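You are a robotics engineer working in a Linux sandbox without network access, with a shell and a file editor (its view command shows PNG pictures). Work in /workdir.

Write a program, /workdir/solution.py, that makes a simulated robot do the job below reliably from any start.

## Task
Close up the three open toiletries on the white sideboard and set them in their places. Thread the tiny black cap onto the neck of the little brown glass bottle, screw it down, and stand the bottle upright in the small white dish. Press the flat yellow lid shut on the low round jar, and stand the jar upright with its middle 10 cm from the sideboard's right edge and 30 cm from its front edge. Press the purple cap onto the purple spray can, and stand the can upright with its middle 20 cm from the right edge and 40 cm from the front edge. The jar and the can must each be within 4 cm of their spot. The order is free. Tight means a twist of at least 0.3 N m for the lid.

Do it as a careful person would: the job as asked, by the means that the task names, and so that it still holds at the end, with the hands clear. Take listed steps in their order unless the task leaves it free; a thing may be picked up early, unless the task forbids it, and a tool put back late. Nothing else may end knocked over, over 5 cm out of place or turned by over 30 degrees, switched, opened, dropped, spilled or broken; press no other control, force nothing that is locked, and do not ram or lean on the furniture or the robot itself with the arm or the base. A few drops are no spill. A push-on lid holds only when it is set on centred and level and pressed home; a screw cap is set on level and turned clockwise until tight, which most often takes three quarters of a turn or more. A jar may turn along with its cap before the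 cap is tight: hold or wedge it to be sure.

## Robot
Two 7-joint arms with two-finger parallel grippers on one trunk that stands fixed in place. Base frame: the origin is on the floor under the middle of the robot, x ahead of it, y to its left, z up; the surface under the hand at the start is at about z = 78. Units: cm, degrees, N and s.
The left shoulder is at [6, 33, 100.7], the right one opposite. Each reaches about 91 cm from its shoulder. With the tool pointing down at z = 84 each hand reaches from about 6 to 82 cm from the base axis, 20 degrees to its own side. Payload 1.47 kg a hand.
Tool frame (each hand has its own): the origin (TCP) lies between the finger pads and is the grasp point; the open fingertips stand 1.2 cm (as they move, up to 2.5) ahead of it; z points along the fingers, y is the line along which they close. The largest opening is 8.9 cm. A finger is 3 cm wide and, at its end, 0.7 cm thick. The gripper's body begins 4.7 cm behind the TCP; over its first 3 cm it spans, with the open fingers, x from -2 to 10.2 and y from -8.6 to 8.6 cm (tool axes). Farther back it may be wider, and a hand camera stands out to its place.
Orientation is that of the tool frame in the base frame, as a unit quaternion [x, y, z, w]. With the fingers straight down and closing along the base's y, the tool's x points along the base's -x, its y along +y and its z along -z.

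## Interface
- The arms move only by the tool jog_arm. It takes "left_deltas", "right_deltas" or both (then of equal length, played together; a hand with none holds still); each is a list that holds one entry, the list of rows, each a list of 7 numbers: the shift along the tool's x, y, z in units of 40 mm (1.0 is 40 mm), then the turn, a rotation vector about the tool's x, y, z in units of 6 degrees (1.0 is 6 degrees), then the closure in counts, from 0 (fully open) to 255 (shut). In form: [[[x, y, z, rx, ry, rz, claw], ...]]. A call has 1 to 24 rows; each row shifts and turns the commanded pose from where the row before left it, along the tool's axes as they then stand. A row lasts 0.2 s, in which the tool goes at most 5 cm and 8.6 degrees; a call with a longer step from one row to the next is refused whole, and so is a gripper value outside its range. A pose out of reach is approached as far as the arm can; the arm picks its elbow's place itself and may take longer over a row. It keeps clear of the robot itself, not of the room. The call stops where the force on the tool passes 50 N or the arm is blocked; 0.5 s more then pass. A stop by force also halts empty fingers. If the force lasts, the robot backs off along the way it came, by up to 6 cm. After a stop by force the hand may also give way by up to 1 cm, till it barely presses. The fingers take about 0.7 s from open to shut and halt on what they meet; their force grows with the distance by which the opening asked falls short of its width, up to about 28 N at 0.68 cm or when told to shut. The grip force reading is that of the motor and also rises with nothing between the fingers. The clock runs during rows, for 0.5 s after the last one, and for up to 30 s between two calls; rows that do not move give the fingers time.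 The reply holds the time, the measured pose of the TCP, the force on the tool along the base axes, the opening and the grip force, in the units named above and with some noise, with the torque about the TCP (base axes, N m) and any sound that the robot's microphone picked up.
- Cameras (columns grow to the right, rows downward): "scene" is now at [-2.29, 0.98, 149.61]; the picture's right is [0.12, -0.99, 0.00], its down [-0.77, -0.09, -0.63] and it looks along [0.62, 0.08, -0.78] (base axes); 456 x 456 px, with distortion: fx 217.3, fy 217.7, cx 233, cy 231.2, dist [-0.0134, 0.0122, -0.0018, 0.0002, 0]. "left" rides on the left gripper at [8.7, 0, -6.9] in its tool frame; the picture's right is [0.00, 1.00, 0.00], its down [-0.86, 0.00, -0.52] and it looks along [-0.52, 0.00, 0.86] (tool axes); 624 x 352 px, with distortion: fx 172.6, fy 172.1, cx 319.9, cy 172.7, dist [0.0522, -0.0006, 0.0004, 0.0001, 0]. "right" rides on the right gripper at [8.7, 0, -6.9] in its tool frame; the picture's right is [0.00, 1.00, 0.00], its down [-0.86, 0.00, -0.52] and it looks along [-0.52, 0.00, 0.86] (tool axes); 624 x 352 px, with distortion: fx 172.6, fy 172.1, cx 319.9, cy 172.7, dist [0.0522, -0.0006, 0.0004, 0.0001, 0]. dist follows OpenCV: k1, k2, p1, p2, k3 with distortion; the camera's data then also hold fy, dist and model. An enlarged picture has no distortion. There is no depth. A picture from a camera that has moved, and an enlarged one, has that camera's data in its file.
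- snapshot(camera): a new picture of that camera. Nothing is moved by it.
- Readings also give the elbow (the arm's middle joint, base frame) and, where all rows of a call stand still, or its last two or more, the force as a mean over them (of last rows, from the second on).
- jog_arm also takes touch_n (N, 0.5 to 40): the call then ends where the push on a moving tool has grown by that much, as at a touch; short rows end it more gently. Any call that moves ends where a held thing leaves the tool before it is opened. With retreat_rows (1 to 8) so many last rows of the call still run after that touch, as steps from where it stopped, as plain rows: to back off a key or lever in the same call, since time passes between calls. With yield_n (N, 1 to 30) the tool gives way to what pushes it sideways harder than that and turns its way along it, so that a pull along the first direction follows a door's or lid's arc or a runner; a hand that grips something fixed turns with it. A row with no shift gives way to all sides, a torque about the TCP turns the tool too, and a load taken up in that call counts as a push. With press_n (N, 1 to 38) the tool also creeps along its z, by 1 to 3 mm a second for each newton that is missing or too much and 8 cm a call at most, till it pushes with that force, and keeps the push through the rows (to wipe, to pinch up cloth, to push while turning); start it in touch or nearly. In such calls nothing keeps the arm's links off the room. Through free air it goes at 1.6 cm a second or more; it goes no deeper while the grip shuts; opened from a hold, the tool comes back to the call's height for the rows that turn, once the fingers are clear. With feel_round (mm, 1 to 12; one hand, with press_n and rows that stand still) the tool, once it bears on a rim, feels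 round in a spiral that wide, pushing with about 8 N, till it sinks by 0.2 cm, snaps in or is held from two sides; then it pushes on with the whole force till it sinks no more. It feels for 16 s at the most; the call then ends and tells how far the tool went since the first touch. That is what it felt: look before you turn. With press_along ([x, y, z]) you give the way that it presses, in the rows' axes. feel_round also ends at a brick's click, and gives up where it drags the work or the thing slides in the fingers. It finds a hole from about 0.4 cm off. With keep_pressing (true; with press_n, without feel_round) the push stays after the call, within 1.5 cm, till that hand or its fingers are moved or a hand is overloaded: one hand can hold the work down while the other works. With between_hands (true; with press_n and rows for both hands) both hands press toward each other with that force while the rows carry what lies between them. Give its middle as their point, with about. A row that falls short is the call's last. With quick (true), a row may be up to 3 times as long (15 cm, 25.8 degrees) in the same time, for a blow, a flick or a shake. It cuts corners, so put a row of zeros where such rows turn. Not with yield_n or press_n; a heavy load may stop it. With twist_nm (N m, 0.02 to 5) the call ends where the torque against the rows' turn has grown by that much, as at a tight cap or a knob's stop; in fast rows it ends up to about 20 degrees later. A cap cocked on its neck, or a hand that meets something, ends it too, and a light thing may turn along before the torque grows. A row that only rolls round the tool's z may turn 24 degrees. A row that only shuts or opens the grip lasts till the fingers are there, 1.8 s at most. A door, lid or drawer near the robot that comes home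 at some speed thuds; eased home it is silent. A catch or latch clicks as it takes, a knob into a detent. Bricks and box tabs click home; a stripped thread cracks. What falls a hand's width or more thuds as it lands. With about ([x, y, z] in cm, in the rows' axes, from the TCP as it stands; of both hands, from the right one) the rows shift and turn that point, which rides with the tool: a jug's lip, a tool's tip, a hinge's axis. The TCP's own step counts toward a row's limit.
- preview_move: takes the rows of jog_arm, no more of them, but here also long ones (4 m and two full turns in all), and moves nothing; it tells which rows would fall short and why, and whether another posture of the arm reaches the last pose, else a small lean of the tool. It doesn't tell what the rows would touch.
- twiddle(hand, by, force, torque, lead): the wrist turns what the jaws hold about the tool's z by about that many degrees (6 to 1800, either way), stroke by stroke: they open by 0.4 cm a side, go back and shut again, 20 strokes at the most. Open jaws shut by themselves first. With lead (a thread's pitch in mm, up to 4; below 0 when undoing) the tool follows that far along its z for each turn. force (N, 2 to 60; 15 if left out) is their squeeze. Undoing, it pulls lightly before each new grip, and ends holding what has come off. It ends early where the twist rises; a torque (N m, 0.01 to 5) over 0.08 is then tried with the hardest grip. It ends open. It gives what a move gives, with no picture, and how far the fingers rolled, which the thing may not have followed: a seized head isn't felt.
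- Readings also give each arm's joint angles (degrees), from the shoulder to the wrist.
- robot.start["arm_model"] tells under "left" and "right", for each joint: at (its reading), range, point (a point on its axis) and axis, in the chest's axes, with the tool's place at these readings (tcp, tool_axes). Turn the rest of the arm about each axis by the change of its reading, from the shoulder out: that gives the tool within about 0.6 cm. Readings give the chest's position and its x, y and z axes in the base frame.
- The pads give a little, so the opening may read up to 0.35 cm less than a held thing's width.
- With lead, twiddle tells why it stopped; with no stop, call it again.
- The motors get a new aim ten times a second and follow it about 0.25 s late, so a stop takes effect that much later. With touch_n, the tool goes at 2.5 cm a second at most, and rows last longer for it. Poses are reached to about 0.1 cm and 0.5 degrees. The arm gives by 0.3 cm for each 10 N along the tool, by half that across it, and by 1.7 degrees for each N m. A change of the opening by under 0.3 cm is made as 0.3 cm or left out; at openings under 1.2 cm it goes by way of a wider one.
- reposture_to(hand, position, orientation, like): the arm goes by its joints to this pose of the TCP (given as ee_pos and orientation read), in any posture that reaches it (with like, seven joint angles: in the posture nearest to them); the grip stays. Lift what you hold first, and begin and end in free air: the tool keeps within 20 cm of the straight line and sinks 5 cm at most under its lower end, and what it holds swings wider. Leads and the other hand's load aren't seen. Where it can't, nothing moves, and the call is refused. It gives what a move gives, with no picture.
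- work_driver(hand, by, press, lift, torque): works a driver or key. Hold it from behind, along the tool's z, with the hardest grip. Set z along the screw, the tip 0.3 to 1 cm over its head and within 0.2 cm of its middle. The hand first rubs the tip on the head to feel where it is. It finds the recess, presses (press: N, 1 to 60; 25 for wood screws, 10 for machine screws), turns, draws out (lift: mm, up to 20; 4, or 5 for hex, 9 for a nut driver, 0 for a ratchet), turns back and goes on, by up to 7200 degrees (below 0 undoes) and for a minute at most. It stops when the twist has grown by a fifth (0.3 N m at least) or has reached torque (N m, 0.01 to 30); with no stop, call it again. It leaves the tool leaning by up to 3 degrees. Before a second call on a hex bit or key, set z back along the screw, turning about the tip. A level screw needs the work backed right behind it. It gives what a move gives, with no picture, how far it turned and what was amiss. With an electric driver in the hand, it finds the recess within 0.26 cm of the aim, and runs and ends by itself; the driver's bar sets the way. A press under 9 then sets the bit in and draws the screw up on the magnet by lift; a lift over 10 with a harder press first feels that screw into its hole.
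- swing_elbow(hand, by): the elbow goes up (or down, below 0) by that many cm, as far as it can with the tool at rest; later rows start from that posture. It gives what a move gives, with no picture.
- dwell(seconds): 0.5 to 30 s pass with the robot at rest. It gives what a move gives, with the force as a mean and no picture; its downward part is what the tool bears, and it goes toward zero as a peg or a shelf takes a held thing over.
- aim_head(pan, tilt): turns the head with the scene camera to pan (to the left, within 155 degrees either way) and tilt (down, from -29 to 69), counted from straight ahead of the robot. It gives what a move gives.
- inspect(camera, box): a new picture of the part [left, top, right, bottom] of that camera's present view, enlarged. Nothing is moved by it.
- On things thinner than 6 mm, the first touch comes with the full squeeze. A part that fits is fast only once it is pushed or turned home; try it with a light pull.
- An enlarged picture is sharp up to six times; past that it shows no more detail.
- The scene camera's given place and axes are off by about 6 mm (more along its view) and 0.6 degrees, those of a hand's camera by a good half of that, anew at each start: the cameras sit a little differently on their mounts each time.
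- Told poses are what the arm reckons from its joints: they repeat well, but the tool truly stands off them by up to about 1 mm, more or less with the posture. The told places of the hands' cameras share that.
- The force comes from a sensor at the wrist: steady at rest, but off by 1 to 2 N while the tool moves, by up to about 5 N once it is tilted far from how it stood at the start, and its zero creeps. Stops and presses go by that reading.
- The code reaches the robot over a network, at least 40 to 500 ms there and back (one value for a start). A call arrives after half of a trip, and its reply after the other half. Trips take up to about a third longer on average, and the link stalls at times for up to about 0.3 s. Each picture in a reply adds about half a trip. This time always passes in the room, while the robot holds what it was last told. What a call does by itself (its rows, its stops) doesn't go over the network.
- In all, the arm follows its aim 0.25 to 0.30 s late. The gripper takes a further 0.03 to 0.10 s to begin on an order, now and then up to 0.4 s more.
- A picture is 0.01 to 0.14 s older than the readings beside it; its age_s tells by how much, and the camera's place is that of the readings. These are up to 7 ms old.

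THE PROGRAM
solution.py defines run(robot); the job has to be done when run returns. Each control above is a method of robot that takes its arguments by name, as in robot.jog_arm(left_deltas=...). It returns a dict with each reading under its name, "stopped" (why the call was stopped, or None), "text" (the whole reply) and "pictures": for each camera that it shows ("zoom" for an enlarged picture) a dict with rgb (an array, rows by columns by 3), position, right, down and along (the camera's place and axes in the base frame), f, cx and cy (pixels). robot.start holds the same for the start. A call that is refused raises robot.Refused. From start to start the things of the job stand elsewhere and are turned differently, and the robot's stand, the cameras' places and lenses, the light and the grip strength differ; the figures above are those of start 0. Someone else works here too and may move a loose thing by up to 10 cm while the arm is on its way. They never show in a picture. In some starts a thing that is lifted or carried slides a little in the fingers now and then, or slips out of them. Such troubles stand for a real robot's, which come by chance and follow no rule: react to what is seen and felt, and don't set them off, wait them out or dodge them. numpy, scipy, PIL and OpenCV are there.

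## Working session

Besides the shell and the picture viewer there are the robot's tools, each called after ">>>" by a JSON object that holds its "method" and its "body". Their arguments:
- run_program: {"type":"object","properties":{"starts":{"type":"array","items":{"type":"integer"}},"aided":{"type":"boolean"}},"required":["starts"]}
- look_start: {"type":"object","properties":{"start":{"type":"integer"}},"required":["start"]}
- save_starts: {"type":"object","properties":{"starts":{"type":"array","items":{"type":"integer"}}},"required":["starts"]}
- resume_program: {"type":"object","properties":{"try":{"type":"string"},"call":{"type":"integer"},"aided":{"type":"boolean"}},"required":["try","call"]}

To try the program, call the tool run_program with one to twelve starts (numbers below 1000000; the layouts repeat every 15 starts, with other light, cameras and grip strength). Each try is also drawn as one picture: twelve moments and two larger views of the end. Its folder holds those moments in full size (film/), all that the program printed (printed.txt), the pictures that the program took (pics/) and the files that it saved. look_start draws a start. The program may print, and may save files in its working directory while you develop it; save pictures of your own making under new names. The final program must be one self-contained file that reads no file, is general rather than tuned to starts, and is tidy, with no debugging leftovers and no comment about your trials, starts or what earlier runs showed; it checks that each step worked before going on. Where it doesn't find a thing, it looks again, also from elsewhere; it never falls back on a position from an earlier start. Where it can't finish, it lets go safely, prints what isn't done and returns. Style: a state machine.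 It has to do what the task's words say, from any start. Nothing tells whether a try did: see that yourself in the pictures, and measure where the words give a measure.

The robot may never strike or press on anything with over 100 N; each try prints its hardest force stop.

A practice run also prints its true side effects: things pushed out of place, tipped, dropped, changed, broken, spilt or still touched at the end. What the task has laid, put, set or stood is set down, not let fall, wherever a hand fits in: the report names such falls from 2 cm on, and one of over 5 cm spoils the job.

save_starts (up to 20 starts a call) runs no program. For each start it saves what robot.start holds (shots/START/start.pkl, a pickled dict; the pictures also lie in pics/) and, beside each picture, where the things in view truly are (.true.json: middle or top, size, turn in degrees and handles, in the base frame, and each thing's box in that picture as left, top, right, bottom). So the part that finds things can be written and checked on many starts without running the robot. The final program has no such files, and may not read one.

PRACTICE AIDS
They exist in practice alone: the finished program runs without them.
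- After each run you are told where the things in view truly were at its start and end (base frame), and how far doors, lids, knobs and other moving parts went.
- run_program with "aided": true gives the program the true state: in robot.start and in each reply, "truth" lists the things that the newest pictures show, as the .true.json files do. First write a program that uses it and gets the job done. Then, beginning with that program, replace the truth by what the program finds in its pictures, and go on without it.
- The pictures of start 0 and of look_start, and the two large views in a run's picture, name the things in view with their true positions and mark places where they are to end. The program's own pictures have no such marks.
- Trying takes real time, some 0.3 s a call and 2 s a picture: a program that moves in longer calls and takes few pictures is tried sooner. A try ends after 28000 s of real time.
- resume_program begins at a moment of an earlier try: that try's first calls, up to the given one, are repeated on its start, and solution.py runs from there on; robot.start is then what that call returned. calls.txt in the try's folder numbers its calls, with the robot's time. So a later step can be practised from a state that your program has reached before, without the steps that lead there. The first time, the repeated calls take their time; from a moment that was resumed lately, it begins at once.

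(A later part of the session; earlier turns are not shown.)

```bash
cd /workdir; cat dev/parts/p5_job.py
```

```text
# ------------------------------------------------------------------------------------------------- job

class State(enum.Enum):
    SURVEY = enum.auto()
    LOOK_AROUND = enum.auto()
    CALIBRATE = enum.auto()
    CHOOSE = enum.auto()
    EXAMINE = enum.auto()
    APPROACH = enum.auto()
    TAKE = enum.auto()
    CARRY = enum.auto()
    TURN_OVER = enum.auto()
    SET_DOWN = enum.auto()
    SET_LID_ON = enum.auto()
    PRESS_LID = enum.auto()
    PULL_LID = enum.auto()
    LEAVE_LID = enum.auto()
    STEADY_BOTTLE = enum.auto()
    SCREW_CAP = enum.auto()
    UNSCREW_CAP = enum.auto()
    LEAVE_BOTTLE = enum.auto()
    RECOVER = enum.auto()
    FINISH = enum.auto()


class Job:
    """The state machine.  Each state is the method of its name and returns the next state."""

    MOST_TROUBLES, MOST_STEPS, MOST_SETBACKS = 30, 60, 8
    NUDGES = [(0, 0, 0), (0, 0, 0), (0.2, 0, 0), (-0.2, 0, 0), (0, 0.2, 0), (0, -0.2, 0)]    # of a lid, try by try
    TIGHT = 0.42                # N m
    LEAST_TURN = 150.0          # a cap that is stiff sooner sits cocked on its neck

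    def __init__(self, robot):
        self.link = Link(robot)
        self.left, self.right = self.arms = [Arm(self.link, "left"), Arm(self.link, "right")]
        self.things = {name: Thing(name) for name in SEARCH_ORDER}
        self.eyes = Eyes(self.link, self.arms, self.things)
        self.planner = self.step = None
        self.calibrated = self.stuck = False
        self.troubles = self.steps = 0
        self.tries = dict.fromkeys(LID_OF, 0)       # at closing each container
        self.not_found = set()
        self.bare_load = 0.0                        # what the working hand read before it met the container
        self.turned = 0.0                           # how far the black cap is down its thread

    def run(self):
        state = State.SURVEY
        while state is not State.FINISH:
            try:
                state = getattr(self, state.name.lower())()
            except Exception as trouble:        # whatever went wrong, the hands must come clear safely
                print(f"{state.name}: {trouble}")
                self.troubles += 1
                step, self.step = self.step, None
                if step:
                    step.thing.setbacks += 1
                    step.thing.doubtful = (step.onto or step.thing).doubtful = True
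                state = State.RECOVER if self.troubles < self.MOST_TROUBLES else State.FINISH
        self.finish()

    def missing(self):
        return [thing for thing in self.eyes.standing() if thing.lost and thing not in self.not_found]

    def doubted(self):
        """The things that need a close look, containers first."""
        return [thing for thing in sorted(self.eyes.standing(), key=lambda thing: thing.name not in LID_OF)
                if thing.doubtful and not thing.lost and thing.setbacks < self.MOST_SETBACKS]

    def given_up(self, container):
        lid = self.things[LID_OF[container.name]]
        return container.setbacks >= self.MOST_SETBACKS or not container.fast and (
            lid.setbacks >= self.MOST_SETBACKS or self.tries[container.name] >= len(self.NUDGES))

    def clear_for(self, arm):
        (self.left if arm is self.right else self.right).park()

    def plan(self):
        self.planner = Planner(self.arms, self.things, self.eyes.board, self.eyes.clutter())

    def survey(self):
        for arm in (self.right, self.left):
            arm.park()
        self.eyes.survey()
        self.not_found = {thing for thing in self.not_found if thing.lost}
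        if self.missing() and not any(arm.held for arm in self.arms):
            return State.LOOK_AROUND
        return State.CHOOSE if self.calibrated else State.CALIBRATE

    def look_around(self):
        """Looks from above for what the head's camera does not find."""
        lookouts = [thing.xy for thing in self.missing() if thing.xy is not None]
        lookouts += [self.eyes.board.spot(a, b) for b in (14, 36, 58) for a in (14, 34, 52)]
        for xy in lookouts:
            if self.missing():
                arm = self.left if xy[1] > 0 else self.right
                self.clear_for(arm)
                arm.open_to(FULL_OPENING)
                arm.travel(arm.within_reach(arm.pose_at([*xy, TRAVEL_Z + 4.0], 180.0)))
                self.eyes.look_out(arm, xy, self.missing())
        self.not_found.update(thing for thing in self.missing() if thing.doubtful)
        for thing in self.missing():
            thing.doubtful = True
        return State.SURVEY if self.missing() else State.CHOOSE if self.calibrated else State.CALIBRATE

    def calibrate(self):
        """Each hand looks at the yellow lid from nine places, which shows how the cameras sit on their mounts."""
        lid = self.things["yellow lid"]
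        if lid.lost:
            return State.FINISH
        self.plan()
        for arm in self.arms:
            self.clear_for(arm)
            arm.open_to(FULL_OPENING)
            bearings = []
            for spin, view in itertools.product((60.0, 180.0, 300.0), range(3)):
                pose = self.planner.views(arm, lid, spin)[view]
                if bearings or pose.pos[2] >= TRAVEL_Z:
                    arm.travel(pose)
                    bearing = self.eyes.bearing_of_lid(arm, 2.0 if bearings else 4.0)
                    bearings += [bearing] if bearing else []
            self.eyes.calibrate_hand(arm, bearings)
        self.right.park()
        self.eyes.calibrate_head()
        for thing in self.things.values():
            thing.lost = True
        self.calibrated = True
        return State.SURVEY

    def choose(self):
        self.plan()
        for arm in self.arms:
            if arm.held:
                self.step = self.planner.put_down(arm)
                return State.CARRY
        if self.doubted():
            return State.EXAMINE
        pending = [c for c in self.planner.containers if not (c.placed or c.lost or self.given_up(c))]
        self.steps += 1
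        if not pending or self.steps > self.MOST_STEPS:
            return State.FINISH
        self.step = step = self.planner.next_step(pending)
        was_stuck, self.stuck = self.stuck, step is None
        if self.stuck:
            return State.FINISH if was_stuck else State.SURVEY
        self.clear_for(step.arm)
        return State.STEADY_BOTTLE if step.onto is step.thing and step.thing.name == "bottle" else State.APPROACH

    def examine(self):
        """Looks from four sides at a thing that may have toppled."""
        thing, self.step = self.doubted()[0], None
        arm = self.left if thing.xy[1] > 0 else self.right
        self.clear_for(arm)
        arm.open_to(FULL_OPENING)
        pictures = []
        for spin in (45.0, 135.0, 225.0, 315.0):
            over = arm.pose_at([*thing.xy, TRAVEL_Z], spin)
            arm.travel(arm.within_reach(over.moved(12.0 * over.axes[:, 0])))
            pictures.append(self.eyes.close_up(arm, thing, 1.5 + SHAPES[thing.kind].height / 5))
        self.eyes.find_pose(thing, pictures)
        if thing.lost:
            thing.setbacks += 1
            return State.LOOK_AROUND
        if not thing.upright:
            print(f"The {thing.name} has toppled.")
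        return State.SURVEY if self.missing() else State.CHOOSE

    def approach(self):
        """Goes over the thing, and looks at it from high up and from close by."""
        step, arm, thing = self.step, self.step.arm, self.step.thing
        planned = thing.xy
        arm.open_to(opening_for(thing))
        arm.travel(step.take.at_height(TRAVEL_Z))
        self.eyes.sight(arm, thing, 3.0)
        if np.linalg.norm(thing.xy - planned) > 1.5:
            return State.SURVEY
        arm.move(step.take.moved([*(thing.xy - planned), thing.shape.height - thing.shape.grip + 3.0]))
        self.eyes.sight(arm, thing, 0.9)
        step.take = step.take.moved([*(thing.xy - planned), 0.0])
        arm.settle(step.take.at_height(arm.pose.pos[2]))
        return State.TAKE

    def take(self):
        step, arm, thing = self.step, self.step.arm, self.step.thing
        if step.onto is thing:
            self.bare_load = arm.load()
        if arm.move(step.take, step=0.5, touch_n=5):
            raise Trouble(f"the hand met something on its way down to the {thing.name}")
        arm.grip(thing)
        if step.onto is not thing:
            return State.CARRY
        step.put = step.take
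        self.tries[thing.name] += 1
        self.link.heard = ""
        return State.PRESS_LID

    def carry(self):
        """Carries the thing low and slowly, so that it would neither fall nor roll far, and keeps an eye on it."""
        step, arm, thing = self.step, self.step.arm, self.step.thing
        legs = self.planner.route(step, arm.pose, arm.held_at)
        if not legs:
            raise Trouble(f"there is no clear way for the {thing.name}")
        for leg in legs:
            if all(arm.pose.rows_to(pose, 0.1, 1.0) < 1 for pose in leg):
                continue
            try:
                arm.move(*leg, step=0.8, turn=6.0)
            except Trouble as trouble:
                if arm.held and self.put_down_here(trouble):
                    return State.SET_DOWN
                raise
            slide = thing.upright and self.eyes.watch_held(arm)
            if slide > 1.2 and self.put_down_here("it slid in the fingers"):
                return State.SET_DOWN
            if slide:
                return State.CARRY
            below = arm.held_foot()[:2]
            if not step.onto and step.target[2] > TOP and np.linalg.norm(below - step.target[:2]) < 14.0:
                self.eyes.glance(arm, self.things["dish"])
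                planned, step.target = step.target, self.planner.place_of(thing)
                if np.linalg.norm(step.target - planned) > 2.0:
                    raise Trouble("the dish has been moved")
        if not step.onto:
            return State.SET_DOWN if step.turn_to is None else State.TURN_OVER
        return State.STEADY_BOTTLE if step.onto.name == "bottle" else State.SET_LID_ON

    def put_down_here(self, reason):
        """Makes it the step to set the carried thing down, if there is room right below it."""
        arm, thing = self.step.arm, self.step.thing
        below = arm.held_foot()[:2]
        if self.planner.room_at(below, thing) < 0.5:
            return False
        print(f"The {thing.name} is set down to be taken anew: {reason}.")
        thing.setbacks += 1
        self.step = Step(thing, arm, arm.pose, replace(arm.pose, tilt=arm.held_tilt), np.array([*below, TOP]))
        return True

    def turn_over(self):
        """Gives the thing a quarter turn about its middle, just clear of the sideboard."""
        step, arm, thing = self.step, self.step.arm, self.step.thing
        middle = arm.held_at + thing.shape.height / 2 * UP @ step.put.axes
        pivot = step.target + (SHAPES[thing.kind].on_its_side().radius + 1.0) * UP
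        swing = [replace(step.put, tilt=tilt) for tilt in np.linspace(step.put.tilt, step.turn_to, 7)]
        arm.move(*(pose.bringing(middle, pivot) for pose in swing), step=2.0)
        step.put, arm.held_tilt = swing[-1], step.turn_to
        thing.axis, thing.doubtful = arm.held_axis(), True
        arm.held_at = middle - thing.shape.height / 2 * UP @ step.put.axes
        return State.SET_DOWN

    def set_down(self):
        step, arm, thing = self.step, self.step.arm, self.step.thing
        put = step.put.bringing(arm.held_at, step.target)
        arm.move(put.at_height(arm.pose.pos[2]), step=1.0)
        if not arm.move(put.moved(-2.0 * UP), step=0.25, touch_n=3):
            raise Trouble(f"the {thing.name} met nothing to stand on")
        thing.xy, thing.foot, thing.axis = step.target[:2], step.target[2], arm.held_axis()
        thing.doubtful |= not thing.upright
        arm.open_to(opening_for(thing))
        arm.move(arm.pose.at_height(max(arm.pose.pos[2], put.pos[2] + thing.shape.height - thing.shape.grip + 3.0)))
        self.eyes.sight(arm, thing, 0.9)
        return State.SURVEY

    def set_lid_on(self):
        """Looks where the container's mouth is, and lowers the lid onto it till it touches."""
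        step, arm, container = self.step, self.step.arm, self.step.onto
        if container.name == "bottle":
            view = step.put.bringing(arm.held_at, container.base + (container.shape.height + 3.5) * UP)
            arm.move(arm.pose.at_height(view.pos[2]), view, step=2.0)
            self.eyes.sight(arm, container, 0.9, "neck")
        else:
            self.eyes.sight(arm, container, 2.0)
            self.eyes.sight(arm, container, 0.6)
        nudge = step.put.axes @ self.NUDGES[self.tries[container.name]]
        self.tries[container.name] += 1
        self.link.heard = ""
        planned = step.put
        step.put = home = step.put.bringing(arm.held_at, container.base + SEAT[container.name] * UP + nudge)
        arm.move(home.at_height(arm.pose.pos[2]), step=2.0)
        arm.settle(home.moved((container.shape.height - SEAT[container.name] + 0.8) * UP))
        self.bare_load = arm.load()
        if not arm.move(home.moved(-0.8 * UP), step=0.15, touch_n=3):
            raise Trouble(f"the {step.thing.name} did not meet the {container.name}")
        if container.name != "bottle":
            return State.PRESS_LID
        if self.lid_height() > 0.8:
            arm.feel_round(8)
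        if self.lid_height() > 0.8:
            raise Trouble("the black cap does not go over the neck")
        arm.move(home.at_height(arm.pose.pos[2]))
        arm.held, container.closed, self.turned = None, True, 0.0
        step.put = home.at_height(planned.pos[2])       # new grips are deep even if the cap has slid
        return State.SCREW_CAP

    def lid_height(self):
        """How far the hand is above where it would be with the lid home."""
        return self.step.arm.measured()[0][2] - self.step.put.pos[2]

    def take_off(self, container):
        """Notes that the container is open again, with its lid in the working hand."""
        arm, lid = self.step.arm, self.things[LID_OF[container.name]]
        arm.note_held(lid, arm.pose.pos - (tip_reach(lid.shape.width) + lid.shape.grip) * UP)
        container.closed = lid.lost = False
        container.ajar = self.turned = 0.0

    def press_lid(self):
        arm = self.step.arm
        for force in (15, 19):
            if "snap" not in self.link.heard:
                arm.move(arm.pose.moved(-1.4 * UP), step=0.06, touch_n=force)
        return State.LEAVE_LID if "snap" in self.link.heard else State.PULL_LID

    def pull_lid(self):
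        """No snap was heard.  A lid that is home all the same takes the container's weight when it is lifted."""
        step, arm = self.step, self.step.arm
        arm.move(step.put.moved(1.6 * UP), step=0.25)
        if arm.load() - self.bare_load < 0.8:
            self.take_off(step.onto)
            raise Trouble(f"the {arm.held.name} did not go home")
        arm.move(step.put.moved(-1.5 * UP), step=0.2, touch_n=3)
        return State.LEAVE_LID

    def leave_lid(self):
        step, arm, container = self.step, self.step.arm, self.step.onto
        lid = self.things[LID_OF[container.name]]
        container.closed, container.fast, container.ajar = True, True, 0.0
        arm.open_to(opening_for(lid))
        arm.move(step.put.moved((lid.shape.height + 3.0) * UP), step=2.0)
        self.eyes.sight(arm, container, 0.9)
        return State.SURVEY

    def steady_bottle(self):
        """The left hand takes the bottle from the side, so that it cannot turn along with its cap."""
        bottle, left = self.step.onto, self.left
        planned = bottle.xy
        left.open_to(opening_for(bottle))
        left.reposture(holding_pose(planned + [0.0, 10.0]).at_height(TRAVEL_Z + 10.0), HOLD_POSTURE)
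        left.move(holding_pose(planned + [0.0, 6.0]).at_height(TRAVEL_Z))
        left.raise_elbow()
        self.eyes.sight(left, bottle, 3.0)
        if np.linalg.norm(bottle.xy - planned) > 1.5:
            raise Trouble("the bottle has been moved")
        left.move(holding_pose(bottle.xy).at_height(TRAVEL_Z), holding_pose(bottle.xy).moved(8.0 * UP))
        self.eyes.sight(left, bottle, 0.9)
        left.settle(holding_pose(bottle.xy).moved(8.0 * UP))
        if left.move(holding_pose(bottle.xy), step=0.5, touch_n=6):
            raise Trouble("the left hand met something on its way down to the bottle")
        left.grip(bottle)
        if not bottle.closed:
            return State.SET_LID_ON
        self.tries["bottle"] += 1
        self.step.put = home = replace(self.step.put, pos=np.array([*bottle.xy, self.step.put.pos[2]]))
        self.right.open_to(SHAPES["black cap"].width + 1.5)
        self.right.travel(home.moved(6.0 * UP + 10.0 * home.axes[:, 0]))
        self.right.settle(home.moved(6.0 * UP))
        if self.right.move(home.moved(0.2 * UP), step=0.5, touch_n=5):
            raise Trouble("the right hand met something on its way down to the black cap")
        return State.SCREW_CAP

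    def stroke(self, way):
        """Turns the cap as far as there is room, down its thread (way 1) or up (-1).  True if it got stiff."""
        arm, home = self.right, self.step.put
        if arm.claw != SHUT:
            arm.move(replace(home, yaw=SCREW_YAW + way * SCREW_STROKE / 2).moved(0.2 * UP))
            arm.set_claw(SHUT)
            if abs(arm.read("opening") - SHAPES["black cap"].width) > 0.35:
                raise Trouble("the black cap is not between the fingers")
        before = arm.pose
        end = replace(home, yaw=SCREW_YAW - way * SCREW_STROKE / 2).at_height(before.pos[2] - 0.16 * way)
        arm.move(before.moved(-0.1 * way * UP))
        stiff = arm.move(end, turn=4.0, twist_nm=self.TIGHT if way > 0 else 2 * self.TIGHT)
        self.turned += before.yaw - arm.pose.yaw
        return stiff or abs(arm.read("ft_torque")[2]) > 0.8 * self.TIGHT

    def screw_cap(self):
        for _ in range(12):
            if self.stroke(1):
                if self.turned < self.LEAST_TURN and self.tries["bottle"] < 3:
                    return State.UNSCREW_CAP
                self.step.onto.fast, self.step.onto.ajar = True, 0.0
                return State.LEAVE_BOTTLE
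            self.right.open_to(SHAPES["black cap"].width + 1.0)
        return State.UNSCREW_CAP

    def unscrew_cap(self):
        """Takes off a cap that is cocked or does not bite, so that it can be set on anew."""
        arm = self.right
        for _ in range(math.ceil(min(self.turned, 360.0) / SCREW_STROKE) + 2):
            arm.open_to(SHAPES["black cap"].width + 1.0)
            self.stroke(-1)
        if arm.move(replace(arm.pose, yaw=SCREW_YAW).moved(3.0 * UP), step=0.25, touch_n=4):
            raise Trouble("the black cap neither gets tight nor comes off")
        self.take_off(self.step.onto)
        raise Trouble("the black cap did not run down its thread and was taken off again")

    def leave_bottle(self):
        """The right hand draws away first, then the left one lets go."""
        left, right = self.arms
        if right.pose.pos[1] > -25.0:
            if not right.held:
                right.open_to(SHAPES["black cap"].width + 1.5)
            right.move(replace(right.pose, yaw=SCREW_YAW).moved(6.0 * UP), step=2.0)
            right.move(right.pose.moved(12.0 * right.pose.axes[:, 0]))
            right.park()
        left.open_to(opening_for(self.things["bottle"]))
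        left.rise(8.0)
        return State.SURVEY

    def recover(self):
        """Lets go of all but what hangs in the air; that is put down after the next survey."""
        at_bottle = self.left.pose.tilt < HOLD_TILT + 10.0
        for arm in (self.right,) if at_bottle else self.arms:
            if arm.held:
                arm.set_claw(SHUT)
                arm.check_hold()
            in_air = arm.held and arm.held_foot()[2] > arm.held.foot + 0.4
            if not in_air and arm.claw == SHUT:
                if arm.held:
                    arm.held.xy = arm.held_foot()[:2]
                arm.open_to(min(arm.read("opening") + 2.0, FULL_OPENING))
        return State.LEAVE_BOTTLE if at_bottle and self.left.pose.pos[2] < TRAVEL_Z - 5.0 else State.SURVEY

    def finish(self):
        """Puts back what a hand still holds, draws the hands away and tells how far the job got."""
        for arm in (self.right, self.left):
            try:
                if arm.held and arm.held_foot()[2] > arm.held.foot + 0.4:
                    back = arm.pose.bringing(arm.held_at, arm.held.base)
                    arm.travel(back.moved(6.0 * UP))
                    arm.move(back.moved(-2.0 * UP), step=0.25, touch_n=3)
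                if arm.claw == SHUT:
                    arm.open_to(min(arm.read("opening") + 2.0, FULL_OPENING))
                arm.park()
            except Trouble as trouble:
                print(f"FINISH: {trouble}")
        for name, lid in LID_OF.items():
            container = self.things[name]
            if not container.fast:
                print(f"Not done: the {lid} is not fast on the {name}.")
            if not container.placed:
                print(f"Not done: the {name} is not in its place.")
        if all(self.things[name].placed for name in LID_OF):
            print("All three are closed and stand in their places.")


def run(robot):
    Job(robot).run()
```

```bash
cd /workdir; cat dev/parts/p3a_vision.py dev/parts/p3b_looks.py
```

```text
# ---------------------------------------------------------------------------------------------- vision

@dataclass(frozen=True)
class Look:
    """How a round thing looks: its profile (radius, height) from the foot up, and circles drawn on it.

    Each edge names the cue in which it shows and the usual step of that cue from outside to inside;
    a step of either sign is written with the cue "any"."""
    profile: tuple              # (radius, height, cue, step); the cue holds from this corner to the next
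    rings: tuple = ()           # (radius, height, cue, step)
    mouth: tuple = ()           # rings that show from below only
    pale: bool = False          # it is never dark inside
    axis: tuple = UPRIGHT

    def raised(self, by):
        return Look(*(tuple((r, z + by, *edge) for r, z, *edge in part) for part in (self.profile, self.rings)))

    def under(self, lid):
        """This thing with the lid on it."""
        seat = lid.profile[0][1]
        return Look(tuple(corner for corner in self.profile if corner[1] < seat) + lid.profile,
                    tuple(ring for ring in self.rings if ring[1] < seat) + lid.rings)

    @property
    def height(self):
        return self.profile[-1][1] if self.axis[2] else 2 * max(corner[0] for corner in self.profile)

    def edges(self, eye):
        """Points, outward normals, cues and steps of the edges seen from the eye; 0 is under the thing's middle."""
        across = np.cross(UP, self.axis) if self.axis[2] == 0 else np.array([0.0, 1.0, 0.0])
        own_axes = np.array([np.cross(across, self.axis), across, self.axis])
        foot = (self.height * UP - self.profile[-1][1] * own_axes[2]) / 2
        points, normals, cues, steps = self.upright_edges(own_axes @ (eye - foot))
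        return foot + points @ own_axes, normals @ own_axes, cues, steps

    def upright_edges(self, eye):
        radii, heights = np.array([corner[:2] for corner in self.profile]).T
        away, bearing = max(math.hypot(*eye[:2]), 1e-6), math.atan2(eye[1], eye[0])
        corners = np.array([(0.0, heights[0]), *zip(radii, heights), (0.0, heights[-1])])
        slopes = np.diff(corners, axis=0)
        rows = []

        def circle(radius):
            count = int(12 + 10 * radius)
            return (np.arange(count) + 0.5) * 2 * np.pi / count

        def facing(i, angles):
            return slopes[i, 1] * (away * np.cos(angles) - corners[i, 0]) > slopes[i, 0] * (eye[2] - corners[i, 1])

        for radius, z, *edge in self.rings + (self.mouth if eye[2] < 0 else ()):
            rows += [(radius, z, a, 0.0, 0.0, 1.0, *edge) for a in circle(radius)]
        for i, (radius, z, *edge) in enumerate(self.profile):
            angles = circle(radius)
            rows += [(radius, z, a, 0.0, 0.0, -1.0, *edge) for a in angles[facing(i, angles) != facing(i + 1, angles)]]
            dr, dz = slopes[i + 1]
            grazing = (radius + dr / dz * (eye[2] - z)) / away if dz > 0.3 else 2.0
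            if abs(grazing) < 1:
                count = math.ceil(dz * away / np.linalg.norm(eye) / 0.5)
                rows += [(radius + s * dr, z + s * dz, side * math.acos(grazing), dr, dz, -1.0, *edge)
                         for s in (np.arange(count) + 0.5) / count for side in (-1, 1)]
        r, z, angle, dr, dz, drawn, cues, steps = (np.array(column) for column in zip(*rows))
        radial = np.stack([np.cos(angle + bearing), np.sin(angle + bearing), 0 * angle], 1)
        points = r[:, None] * radial + z[:, None] * UP
        tangents = np.where(dz[:, None] > 0, dr[:, None] * radial + dz[:, None] * UP, np.cross(UP, radial))
        sight = eye - points
        sight /= np.linalg.norm(sight, axis=1, keepdims=True)
        normals = np.cross(tangents, sight)
        inside = np.where(drawn > 0, z, np.clip(z, heights[0] + 0.4, heights[-1] - 0.4))[:, None] * UP
        normals *= (np.sign(np.sum(normals * (points - inside), 1)) / np.linalg.norm(normals, axis=1))[:, None]
        ray = points[:, None] + np.arange(0.25, 18.0, 0.25)[:, None] * sight[:, None]
        solid = np.interp(ray[..., 2], heights, radii, left=0, right=0) - 0.08
        seen = ~np.any(np.hypot(ray[..., 0], ray[..., 1]) < solid, axis=1) & (cues != "")
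        return points[seen], normals[seen], cues[seen], steps[seen]


class Picture:
    """An undistorted picture with its camera, as cues that do not depend on the light."""

    def __init__(self, rgb, eye, axes, focal, centre, white):
        self.eye, self.axes, self.focal, self.centre = eye, axes, focal, centre
        red, green, blue = np.moveaxis(rgb / white, 2, 0).astype(np.float32)
        level = (red + green + blue) / 3 + 0.1
        self.cues = {"bright": np.log(level), "warm": (red - blue) / level,
                     "purple": ((red + blue) / 2 - green) / level}
        self.cues["any"] = self.cues["bright"]
        self.cues["plum"] = self.cues["purple"] - 0.25 * self.cues["bright"]
        self.hidden = np.zeros(rgb.shape[:2], np.float32)
        self.slopes = {}

    def project(self, points):
        local = (points - self.eye) @ self.axes.T
        return self.centre + self.focal * local[..., :2] / np.maximum(local[..., 2:], 0.5)

    def soft(self, cue, blur):
        return cv2.GaussianBlur(self.cues[cue], (0, 0), blur)

    def hide(self, solids):
        """From now on, leaves out of account what these clouds of points cover."""
        self.hidden[:] = 0
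        for points in solids:
            cv2.fillConvexPoly(self.hidden, cv2.convexHull(self.project(points).round().astype(np.int32)), 1.0)

    @staticmethod
    def sample(image, pixels, outside=0.0):
        return cv2.remap(image, pixels.astype(np.float32), None, cv2.INTER_LINEAR, borderValue=outside)

    def slope(self, cue, blur):
        """The cue's gradient, scaled so that it gives the height of a sharp step."""
        if (cue, blur) not in self.slopes:
            gradient = np.dstack(np.gradient(self.soft(cue, blur))[::-1])
            self.slopes[cue, blur] = gradient * np.float32(2.5 * math.hypot(blur, 0.8))
        return self.slopes[cue, blur]

    def match(self, look, feet, grain):
        """For each of some points close together, how well a thing standing there fits (0 to 1)."""
        middle = feet.mean(0)
        points, normals, cues, steps = look.edges(self.eye - middle)
        ends = self.project(middle + points + 0.01 * np.array([normals, np.cross(normals, self.eye - middle - points)]))
        across, along = ends - self.project(middle + points)
        blur = 2 ** (round(2 * math.log2(max(60 * grain * np.median(np.linalg.norm(across, axis=1)), 0.8))) / 2)
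        along /= np.linalg.norm(along, axis=1, keepdims=True)
        inward = along[:, ::-1] * [1, -1]
        inward *= -np.sign(np.sum(inward * across, 1, keepdims=True))
        pixels = self.project(feet[:, None] + points)
        shown = 1 - self.sample(self.hidden, pixels, 1.0)
        fit = np.zeros(shown.shape)
        for cue in set(cues):
            own = cues == cue
            slope = self.sample(self.slope(cue, blur), pixels[:, own])
            rise, skew = np.sum(slope * inward[own], 2), np.sum(slope * along[own], 2)
            rise = np.abs(rise) if cue == "any" else rise * np.sign(steps[own])
            rise = np.maximum(rise - np.abs(skew), 0)
            fit[:, own] = rise / (rise + np.abs(steps[own]) / 2)
        if look.pale:
            inside = self.project(feet[:, None] + (points + points.mean(0)) / 2)
            dark = (self.sample(self.cues["bright"], inside) < -0.6) * (1 - self.sample(self.hidden, inside))
            fit[dark.mean(1) > 0.45] = 0
        return np.sum(fit * shown, 1) / np.maximum(shown.sum(1), 0.7 * len(points))

    def refine(self, look, foot, reach, ways=np.eye(3)[:2], finest=0.02, others=()):
        """(fit, foot) of the best fit in this and the other pictures, within reach of the foot along the ways."""
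        grain, count = min(reach / 3, 0.3), max(3, math.ceil(reach / 0.3))
        while True:
            grid = np.array(list(itertools.product(range(-count, count + 1), repeat=len(ways))))
            feet = foot + grain * grid @ ways
            fits = np.mean([picture.match(look, feet, max(grain, 0.05)) for picture in (self, *others)], 0)
            foot = feet[np.argmax(fits)]
            if grain <= finest:
                return float(fits.max()), foot
            grain, count = grain / 2, 3

    def locate(self, look, foot, reach, slack=2.0, finest=0.02):
        """Like refine, but with the range left free at the end, so that the fit cannot cling to one side."""
        top = look.height * UP
        _, rough = self.refine(look, foot, reach, finest=0.15)
        ray = rough + top - self.eye
        ways = np.array([(1, 0, 0), (0, 1, 0), slack * ray / np.linalg.norm(ray)])
        fit, found = self.refine(look, rough, 0.36, ways, finest=finest)
        ray = found + top - self.eye
        return fit, found + ray * (foot[2] - found[2]) / ray[2]


LOOKS = {
    "yellow lid": Look(((3.5, 0.0, "warm", 0.6), (3.57, 0.85, "warm", 0.8), (3.45, 0.95, "warm", 0.8)),
                       ((2.58, 0.9, "bright", -0.5), (2.25, 0.9, "bright", 0.8))),
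    "purple cap": Look(((2.38, 0.0, "plum", 0.45), (2.31, 3.92, "plum", 0.45), (2.1, 4.3, "plum", 0.45)),
                       mouth=((2.25, 0.0, "bright", -0.6),)),
    "black cap": Look(((1.15, 0.0, "bright", -0.8), (1.14, 1.68, "bright", -0.8), (1.01, 1.8, "bright", -0.8)),
                      mouth=((0.98, 0.0, "bright", -0.3),)),
    "jar": Look(((3.1, 0.0, "any", 0.15), (3.2, 4.9, "any", 0.1)),
                ((3.08, 4.95, "bright", -0.15), (3.15, 4.9, "warm", 0.1), (3.0, 3.5, "warm", 0.1)), pale=True),
    "can": Look(((2.4, 0.0, "any", 0.3), (2.38, 12.1, "any", 0.2), (1.45, 13.9, "", 0), (1.45, 14.4, "", 0),
                 (0.75, 14.41, "", 0), (0.75, 15.3, "", 0)),
                ((1.6, 14.28, "bright", -0.4), (0.85, 15.0, "bright", 0.4), (2.35, 12.0, "purple", -0.15))),
    "bottle": Look(((1.6, 0.0, "any", 0.2), (1.6, 4.6, "bright", -0.3), (0.9, 5.7, "warm", 0.2),
                    (0.95, 7.7, "", 0), (0.85, 8.0, "", 0)),
                   ((0.88, 8.0, "bright", -0.4), (0.65, 8.0, "bright", 0.4), (1.55, 4.45, "warm", 0.2))),
    "neck": Look(((0.95, 6.3, "", 0), (0.95, 6.4, "warm", 0.2), (0.95, 7.92, "warm", 0.2), (0.9, 8.02, "warm", 0.2)),
                 ((0.62, 8.02, "bright", 0.4),)),
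    "dish": Look(((3.0, 0.0, "any", 0.1), (5.52, 2.25, "warm", 0.1), (5.45, 2.4, "warm", 0.1)), pale=True),
}
```

```bash
cd /workdir; cat dev/parts/p3c_eyes.py
```

```text
SEARCH_ORDER = ("yellow lid", "purple cap", "can", "bottle", "jar", "dish", "black cap")    # the plainest first
# The least fit that counts as a find: in a search, and close up where the thing is expected.
SURE = {"yellow lid": (0.36, 0.33), "purple cap": (0.43, 0.3), "black cap": (0.53, 0.36), "jar": (0.45, 0.34),
        "can": (0.34, 0.2), "bottle": (0.38, 0.32), "neck": (0.33, 0.31), "dish": (0.45, 0.3),
        "closed jar": (0.38, 0.33), "closed can": (0.38, 0.27), "closed bottle": (0.44, 0.27)}


def look_of(thing):
    look = LOOKS[thing.name]
    if thing.closed:
        look = look.under(LOOKS[LID_OF[thing.name]].raised(SEAT[thing.name] + thing.ajar))
    return replace(look, axis=thing.axis)


def best_fit(variants, pictures, feet, reach, finest=0.15):
    """(fit, variant) of the variant of a thing that fits the pictures best, put where it does."""
    fit, foot, variant = max(((*pictures[0].refine(look_of(variant), foot, reach, finest=finest, others=pictures[1:]),
                               variant) for variant in variants for foot in feet), key=lambda found: found[0])
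    return fit, replace(variant, xy=foot[:2])


def told_pose(view):
    axes = Rotation.from_matrix([view["right"], view["down"], view["along"]]).as_matrix()
    return np.array(view["position"], float), axes


def corrected(eye, axes, error):
    """A camera's pose, shifted and turned by the six numbers of its mount's error."""
    return eye + error[:3] @ axes, Rotation.from_rotvec(error[3:], degrees=True).as_matrix() @ axes


class Camera:
    """Takes enlarged pictures.  view is one of its full pictures, carrier() the pose of what bears it."""

    def __init__(self, link, name, view, carrier=lambda: (np.zeros(3), np.eye(3))):
        self.link, self.name, self.carrier = link, name, carrier
        (pos, axes), (eye, own_axes) = carrier(), told_pose(view)
        self.eye, self.axes = (eye - pos) @ axes, own_axes @ axes
        self.lens = np.array([[view["f"], 0, view["cx"]], [0, view.get("fy", view["f"]), view["cy"]], [0, 0, 1.0]])
        self.distortion = np.array(view.get("dist", np.zeros(5)), float)
        self.size = np.array(view["rgb"].shape[1::-1])
        self.error = np.zeros(6)
        self.white = None           # the colour of the sideboard, which fills most of its first picture

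    def shoot(self, points):
        """A picture that takes in these points."""
        pos, axes = self.carrier()
        local = ((points - pos) @ axes - self.eye) @ self.axes.T
        rays = np.c_[np.clip(local[:, :2] / np.maximum(local[:, 2:], 0.5), -2.5, 2.5), np.ones(len(local))]
        pixels = cv2.projectPoints(rays, np.zeros(3), np.zeros(3), self.lens, self.distortion)[0][:, 0]
        low = np.clip(pixels.min(0), 0, self.size - 20)
        box = [int(edge) for edge in (*low, *np.clip(pixels.max(0), low + 20, self.size))]
        view = self.link.call("inspect", camera=self.name, box=box)["pictures"]["zoom"]
        if self.white is None:
            colours = view["rgb"].reshape(-1, 3)
            ranked = colours[np.argsort(colours.sum(1))]
            self.white = np.median(ranked[len(ranked) // 2:len(ranked) * 9 // 10], 0)
        return Picture(view["rgb"], *corrected(*told_pose(view), self.error), view["f"],
                       np.array([view["cx"], view["cy"]]), self.white)


class Eyes:
    """Finds the things: all at once with the head's camera, and exactly with those on the hands."""

    IN_FRONT = np.array([(x, y, TOP) for x in (28.0, 105.0) for y in (-42.0, 42.0)])
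    LID_TOP = 0.95 * UP

    def __init__(self, link, arms, things):
        self.things = things
        self.hands = {arm: Camera(link, arm.side, link.robot.start["pictures"][arm.side], arm.measured)
                      for arm in arms}
        link.call("aim_head", pan=0, tilt=52)
        self.head = Camera(link, "scene", link.call("snapshot", camera="scene")["pictures"]["scene"])
        self.overview = self.board = None

    def standing(self):
        return [thing for thing in separate(self.things) if all(thing is not arm.held for arm in self.hands)]

    def in_the_way(self, wanted, arm=None):
        """Outlines of the other things, and of what is on the arm that bears the camera."""
        solids = [thing.shape.outline(thing.base, 0.3) for thing in self.standing()
                  if not (thing.lost or thing.doubtful or thing is wanted or thing.name == "dish")]
        if arm:
            solids += arm.solids() + ([arm.held.shape.outline(arm.held_foot())] if arm.held else [])
        return solids

    def variants(self, thing):
        """All ways in which the thing may stand or lie; a container may also have lost or caught its lid."""
        shape = SHAPES[thing.kind]
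        axes = [UPRIGHT, UPSIDE_DOWN] if LOOKS[thing.name].mouth else [UPRIGHT]
        if shape.height > shape.radius:
            axes += [level(bearing) for bearing in np.arange(0.0, 360.0, min(15.0, 90.0 / shape.height))]
        variants = [replace(thing, axis=axis) for axis in axes]
        lid = self.things.get(LID_OF.get(thing.name))
        if thing.closed or lid in self.standing() and lid.doubtful:
            variants += [replace(thing, axis=UPRIGHT, closed=closed, ajar=ajar)
                         for closed, ajar in ((False, 0.0), (True, 0.0), (True, 0.3))]
        return variants

    def search(self, picture, thing, middles, arm=None):
        """Looks for the thing within 6 cm of the middles, and notes whether and where it is found."""
        picture.hide(self.in_the_way(thing, arm))
        feet = [np.array([*xy, thing.foot]) for xy in middles]
        fit, found = best_fit([thing], [picture], feet, 6.0, finest=0.08)
        if fit < SURE[found.kind][0] and thing.doubtful:
            fit, found = best_fit(self.variants(thing), [picture], feet, 6.0)
        if fit >= SURE[found.kind][0] and (thing.lost or np.linalg.norm(found.xy - thing.xy) > 1.3):
            thing.xy, thing.axis = found.xy, found.axis
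        thing.lost = fit < SURE[found.kind][0]

    def survey(self):
        """Brings all things up to date from the head's camera."""
        self.overview = picture = self.head.shoot(self.IN_FRONT)
        self.board = self.find_board(picture)
        everywhere = [self.board.spot(a, b) for a in range(7, 60, 12) for b in range(7, 90, 12)]
        for thing in self.standing():
            if not thing.lost:
                self.search(picture, thing, [thing.xy])
        for thing in self.standing():
            if thing.lost:
                self.search(picture, thing, everywhere)

    @staticmethod
    def find_board(picture):
        def edge(start, outward):
            """Where the bright top ends for good, on the way outward from the start."""
            way = np.array([*start, TOP]) + np.arange(0, 70, 0.1)[:, None] * outward
            strip = way[:, None] + np.linspace(-9, 9, 19)[:, None] * np.cross(UP, outward)
            level = np.percentile(picture.sample(picture.cues["bright"], picture.project(strip), -1.0), 75, axis=1)
            beyond = np.lib.stride_tricks.sliding_window_view(level[10:], 90).max(1)
            drops = np.flatnonzero(level[:len(beyond)] - beyond > 0.25)
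            if not len(drops):
                raise Trouble("an edge of the sideboard is not to be seen")
            return way[drops[0] + 10, :2]

        front = edge((65.0, -10.0), (-1, 0, 0))
        near, far = (edge((front[0] + ahead, 0.0), (0, -1, 0)) for ahead in (12.0, 48.0))
        inward = (far - near) / np.linalg.norm(far - near)
        return Board(near + (front - near) @ inward * inward, inward)

    def clutter(self):
        """Low cylinders (x, y, radius, top) over all that is coloured or dark and is no known thing."""
        picture, board = self.overview, self.board
        picture.hide([thing.shape.outline(thing.base + lift * UP, 1.8)
                      for thing in self.standing() if not thing.lost for lift in (0.0, 1.0)])
        bright, warm, purple = (picture.soft(cue, 1.5) for cue in ("bright", "warm", "purple"))
        odd = ((np.hypot(warm, purple) > 0.12) | (bright < -0.75)) * (1 - picture.hidden)
        cells = np.array([board.spot(a, b) for a in np.arange(3, board.depth - 2, 2) for b in range(3, 100, 2)])
        within = np.array([(x, y, TOP) for x in (-0.7, 0, 0.7) for y in (-0.7, 0, 0.7)])
        share = picture.sample(odd, picture.project(np.c_[cells, np.zeros(len(cells))][:, None] + within)).mean(1)
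        return np.array([(*xy, 1.5, TOP + 4.8) for xy in cells[share > 0.25]]).reshape(-1, 4)

    def look_out(self, arm, xy, things):
        """Looks for the things round this point with the hand's camera."""
        picture = self.hands[arm].shoot(Shape(16.0, 6.0, 0.0, 0.0).outline(np.array([*xy, TOP])))
        for thing in things:
            self.search(picture, thing, [xy + (a, b) for a in (-6, 6) for b in (-6, 6)], arm)

    def close_up(self, arm, thing, reach):
        picture = self.hands[arm].shoot(thing.shape.outline(thing.base, 2 * reach))
        picture.hide(self.in_the_way(thing, arm))
        return picture

    def sight(self, arm, thing, reach, part=None):
        """Measures where a thing stands that is expected within reach of its known place."""
        look = LOOKS[part] if part else look_of(thing)
        fit, foot = self.close_up(arm, thing, reach).locate(look, thing.base, reach)
        if fit < SURE[part or thing.kind][1]:
            thing.lost = thing.doubtful = True
            raise Trouble(f"the {thing.name} is not where it was expected")
        thing.xy = foot[:2]

    def find_pose(self, thing, pictures):
        """Finds out from pictures of all its sides whether the thing is there, how it lies, and if its lid is on."""
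        fit, found = best_fit(self.variants(thing), pictures, [thing.base], 3.0)
        if found.lying:
            turned = [replace(found, axis=level(found.bearing + turn)) for turn in np.arange(-9, 10, 1.5)]
            fit, found = best_fit(turned, pictures, [found.base], 0.45)
        thing.lost = thing.doubtful = fit < SURE[found.kind][1]
        if thing.lost:
            return
        if found.closed != thing.closed:
            lid = self.things[LID_OF[thing.name]]
            lid.xy, lid.axis, lid.lost, lid.doubtful, thing.fast = found.xy, UPRIGHT, True, True, False
        thing.xy, thing.axis, thing.closed, thing.ajar = found.xy, found.axis, found.closed, found.ajar

    def glance(self, arm, thing):
        """Brings a thing's place up to date if it shows past the hand and its load."""
        picture = self.close_up(arm, thing, 6.0)
        for reach, sure in zip((1.5, 11.0), reversed(SURE[thing.kind])):
            fit, foot = picture.refine(look_of(thing), thing.base, reach, finest=0.08)
            if fit >= sure:
                thing.xy = foot[:2]
                return

    def watch_held(self, arm):
        """Sees how far the held thing has slid down in the fingers, and tells the arm."""
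        thing, foot = arm.held, arm.held_foot()
        picture = self.hands[arm].shoot(np.vstack([thing.shape.outline(foot - down * UP, 1.0) for down in (0, 2)]))
        picture.hide(arm.solids())
        slides = np.arange(-0.3, 3.5, 0.15)
        play = np.array([(x, y, 0.0) for x in (-0.12, 0, 0.12) for y in (-0.12, 0, 0.12)])
        fits = np.array([picture.match(look_of(thing), foot - slide * UP + play, 0.12).max() for slide in slides])
        if fits.max() < fits[slides < 0.4].max() + 0.035:
            return 0.0
        slide = float(slides[np.argmax(fits)])
        arm.held_at = arm.held_at - slide * UP @ arm.measured()[1]
        return slide

    def bearing_of_lid(self, arm, reach):
        """The camera's pose and, in its axes, the way to the top of the yellow lid; or None."""
        lid = self.things["yellow lid"]
        picture = self.close_up(arm, lid, reach)
        picture.hide(arm.solids())
        fit, foot = picture.locate(look_of(lid), lid.base, reach, slack=5.0, finest=0.005)
        if fit < SURE[lid.kind][0]:
            return None
        lid.xy = foot[:2]
        return picture.eye, picture.axes, picture.axes @ (foot + self.LID_TOP - picture.eye)

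    def calibrate_hand(self, arm, bearings):
        """Finds the error of the camera's mount for which all bearings of the yellow lid meet on the sideboard."""
        lid = self.things["yellow lid"]
        if len(bearings) < 6:
            lid.lost = True
            raise Trouble("the yellow lid is not where it was expected")

        def misfits(guess):
            rows = []
            for eye, axes, seen in bearings:
                eye, axes = corrected(eye, axes, guess[:6])
                due = axes @ (np.array([*guess[6:], TOP]) + self.LID_TOP - eye)
                rows += list(np.cross(due, seen) / np.linalg.norm(seen) / 0.03)
            return np.array([*rows, *guess[:6] / 0.45])

        best = optimize.least_squares(misfits, [*np.zeros(6), *lid.xy], loss="soft_l1", f_scale=2).x
        if np.sqrt(np.mean(misfits(best)[:-6] ** 2)) > 3.0:
            raise Trouble("the views of the yellow lid do not agree")
        self.hands[arm].error += best[:6]
        lid.xy = best[6:]

    def calibrate_head(self):
        """Turns the head's camera so that it sees the yellow lid where the hands have found it."""
        lid = self.things["yellow lid"]
        picture = self.head.shoot(self.IN_FRONT)
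        fit, foot = picture.refine(look_of(lid), lid.base, 4.0)
        if fit < SURE[lid.kind][0]:
            raise Trouble("the yellow lid is not where it was expected")
        true, seen = (picture.axes @ (point - picture.eye) for point in (lid.base, foot))
        self.head.error[3:] += np.degrees(np.cross(true, seen) / (true @ seen))
```

```bash
cd /workdir; cat dev/parts/p6_debug.py dev/parts/p7_debug.py; echo ----; cat dev/parts/i7.py; echo ----; cat dev/parts/i8.py; echo; cat dev/summ.py
```

```text
_call = Link.call
_log = open("log.txt", "w")
_count = [0]
def _logged(self, control, **arguments):
    _count[0] += 1
    short = {k: (f"{len(v[0])} rows sum {np.round(np.sum(v[0], 0)[:6] * [4, 4, 4, 6, 6, 6], 2).tolist()} claw {v[0][-1][6]}" if k.endswith("deltas") else v) for k, v in arguments.items()}
    _log.write(f"#{_count[0]} {control} {short}\n"); _log.flush()
    reply = _call(self, control, **arguments)
    if control not in ("inspect", "snapshot"):
        side = "left" if "left_deltas" in arguments or arguments.get("hand") == "left" else "right"
        keep = {k.replace(side + "_", ""): v for k, v in reply.items() if k in ("time_s", "stopped", "heard") or k in [side + "_" + n for n in ("ee_pos", "wrist_force", "ft_torque", "opening", "grip_force", "joint angles", "mean force")]}
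        _log.write(f"    {keep}\n")
        extra = [l for l in reply["text"].split("\n") if not l.startswith(("left_", "right_", "time_s", "chest", "head", "truth"))]
        if extra: _log.write(f"    {' | '.join(extra)[:500]}\n")
        _log.flush()
    return reply
Link.call = _logged
def note(*a):
    _log.write("@ " + " ".join(str(x) for x in a) + "\n"); _log.flush()


import pickle
_T = {}
def _truth(rep):
    for t in rep.get('truth', []):
        if 'size' not in t: continue
        n = t['name']
        if n == 'lid':
            s = sorted(t['size']); n = 'yellow lid' if s[-1] > 6.5 else 'purple cap' if s[-1] > 4 else 'black cap'
        else: n = n.split()[-1]
        _T[n] = t
_call2 = Link.call
_last = [None]
def _keep(self, control, **arguments):
    reply = _call2(self, control, **arguments); _truth(reply)
    if control == 'inspect':
        d = dict(reply['pictures']['zoom']); d['cam'] = arguments['camera']; d['truth'] = dict(_T); d['read'] = {k: v for k, v in self.reading.items() if k not in ('pictures', 'truth', 'arm_model', 'text')}
        _last[0] = d
    return reply
Link.call = _keep
_fit = [None]
_refine = Picture.refine
def _ref(self, *a, **k):
    r = _refine(self, *a, **k); _fit[0] = r if _fit[0] is None or r[0] > _fit[0][0] else _fit[0]; return r
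Picture.refine = _ref
def _wrap(name, tell):
    inner = getattr(Eyes, name)
    def outer(self, *a, **k):
        _fit[0] = None; out = None
        try:
            out = inner(self, *a, **k); return out
        finally:
            tag = tell(self, out, *a)
            if tag and _last[0] is not None:
                cam = self.head if _last[0]['cam'] == 'scene' else [c for r, c in self.hands.items() if r.side == _last[0]['cam']][0]
                _last[0].update(error=cam.error.copy(), white=cam.white, things={n: dict(vars(t)) for n, t in self.things.items()}, held={r.side: (r.held.name, r.held_at) for r in self.hands if r.held})
                pickle.dump(_last[0], open(f"{_count[0]:03d}_{tag}.pkl".replace(' ', ''), 'wb'))
    setattr(Eyes, name, outer)
def _err(t): return (t.xy - _T[t.name]['centre'][:2]).round(2) if t.name in _T and t.xy is not None else ''
def _sight(self, out, arm, thing, reach, part=None):
    note('sight', arm.side, part or thing.kind, reach, 'fit %.2f' % _fit[0][0], _fit[0][1][:2].round(2), 'LOST' if thing.lost else '', _err(thing)); return f'sight{reach}_{part or thing.kind}'
def _search(self, out, picture, thing, middles, arm=None):
    note('search', arm.side if arm else 'head', thing.kind, len(middles), 'fit %.2f' % _fit[0][0], _fit[0][1][:2].round(2), 'LOST' if thing.lost else '', _err(thing))
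def _watch(self, out, arm):
    note('watch', arm.held.kind, out); return f'watch_{arm.held.kind}'
_wrap('bearing_of_lid', lambda self, out, arm, reach: _sight(self, out, arm, self.things['yellow lid'], reach)); _wrap('sight', _sight); _wrap('search', _search); _wrap('watch_held', _watch)
def _glance(self, out, arm, thing):
    note('glance', arm.side, 'fit %.2f' % _fit[0][0], _fit[0][1][:2].round(2), _err(thing)); return 'glance_dish'
_wrap('glance', _glance)
_pics = []
_cu = Eyes.close_up
def _cu2(self, arm, thing, reach):
    p = _cu(self, arm, thing, reach); d = _last[0]
    d.update(error=self.hands[arm].error.copy(), white=self.hands[arm].white, things={n: dict(vars(t)) for n, t in self.things.items()}); p.d = d; return p
Eyes.close_up = _cu2
_fp = Eyes.find_pose
def _fp2(self, thing, pictures):
    _fit[0] = None
    for i, p in enumerate(pictures): pickle.dump(dict(p.d, hidden=p.hidden > 0), open(f"{_count[0]:03d}_exam{i}_{thing.kind}.pkl".replace(' ', ''), 'wb'))
    _fp(self, thing, pictures); t = _T.get(thing.name, {})
    note('pose', thing.kind, 'fit %.2f' % _fit[0][0], np.round(thing.axis, 2), _err(thing), 'LOST' if thing.lost else '', 'true', t.get('tilt'), t.get('yaw'))
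Eyes.find_pose = _fp2
_wrap('survey', lambda self, out: 'scene'); _wrap('look_out', lambda self, out, *a: 'lookout')
_wrap('calibrate_hand', lambda self, out, arm, s: note('mount', arm.side, self.hands[arm].error.round(2)))
_load = Arm.load
def _ld(self):
    v = _load(self); note('load', v); return v
Arm.load = _ld
def _state(name):
    inner = getattr(Job, name)
    def outer(self):
        s = self.step
        note('STATE', name, self.link.reading['time_s'], (s.thing.kind, s.arm.side, s.take.tilt, s.target.round(1).tolist(), 'h %.2f' % self.lid_height(), 'turned %.0f' % self.turned) if s and name not in ('survey', 'choose') else '')
        try: return inner(self)
        except Trouble as t:
            note('TROUBLE', t); raise
    setattr(Job, name, outer)
for _s in State: _state(_s.name.lower())
----
# experiment: topple things on purpose, and let the program put them right
_todo = []
_seen = set()
_ch = Job.choose
Job.MOST_STEPS = 100
def _ch2(self):
    self.plan()
    if any(a.held for a in self.arms) or self.doubted(): return _ch(self)
    for n in LID_OF:
        if self.things[n].fast and n not in _seen:
            _seen.add(n)
            if n == "can": _todo.append((n, "fell"))
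    while _todo:
        name, how = _todo.pop(0)
        if how == "doubt":
            for t in self.things.values(): t.doubtful = name in (t.name, "all")
            return _ch(self)
        thing = self.things[name]
        if thing.lost: continue
        if how == "fell":
            step = None
            for xy in self.planner.free_spots(thing):
                if self.planner.room_at(xy, thing) > 4.9 and np.min(np.linalg.norm(self.planner.cylinders(thing)[:, :2] - xy, axis=1)) > 14 and 45 < xy[0] < 62:
                    step = self.planner.passable(self.planner.transfer(thing, [*xy, TOP]))
                    if step and step.take.tilt == 0: step.turn_to = -50.0; break
                    step = None
        else:
            if how == "invert":
                if not thing.lying: continue
                thing.axis = level(thing.bearing + 180)
            step = self.planner.turn_over(thing)
        self.step = step
        note('TOPPLE', name, how, step and (step.arm.side, step.take, step.put))
        if step:
            self.clear_for(step.arm); return State.APPROACH
    return _ch(self)
Job.choose = _ch2
----
# experiment: each lid is let fall once just over its container; the closed can is then toppled once
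_fell = set()
_ld6 = Arm.load
def _ld7(self):
    if self.held and self.held.name in LID_OF.values() and self.held.name not in _fell:
        held = self.held; _fell.add(held.name); note('LETFALL', held.name)
        self.open_to(min(held.shape.width + 1.5, FULL_OPENING)); self.rise(2.0 if held.name != "purple cap" else 1.0); self.set_claw(SHUT); self.held = held; self.check_hold()
    return _ld6(self)
Arm.load = _ld7

import sys,re,glob,collections
import numpy as np
fits=collections.defaultdict(list); errs=collections.defaultdict(list)
for run in sorted(sum((glob.glob('/workdir/runs/'+p) for p in sys.argv[1:]),[])):
    try: L=[l[2:].rstrip() for l in open(run+'/log.txt') if l.startswith('@')]
    except OSError: continue
    out=[]
    for l in L:
        m=re.match(r'(sight|search) (\w+) ([a-z ]+) ([\d.]+) fit ([\d.]+) \[.*?\] (LOST)? ?(\[.*\])?',l)
        if m:
            key=(m[1],m[2]=='head',m[3]); fits[key].append(float(m[5]))
            if m[7] and m[1]=='sight' and float(m[4])<1: errs[key].append(np.linalg.norm([float(x) for x in m[7][1:-1].split()]))
            if m[6]: out.append(l)
        elif l.startswith(('TROUBLE','glance')) or l.startswith('watch') and not l.endswith(' 0.0'): out.append(l)
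        elif re.match(r'STATE (press_lid|screw_cap|leave_bottle|unscrew|pull_lid|look_around)',l): out.append(l.split()[1]+' '+re.sub(r".*'(h .*)\)",r'\1',l).replace("'",'') )
    print(run.split('/')[-1],' | '.join(out)[:900])
for k in sorted(fits): print(k,len(fits[k]),'fit min %.2f med %.2f'%(min(fits[k]),np.median(fits[k])), 'err med %.2f max %.2f'%(np.median(errs[k]),max(errs[k])) if errs[k] else '')
```

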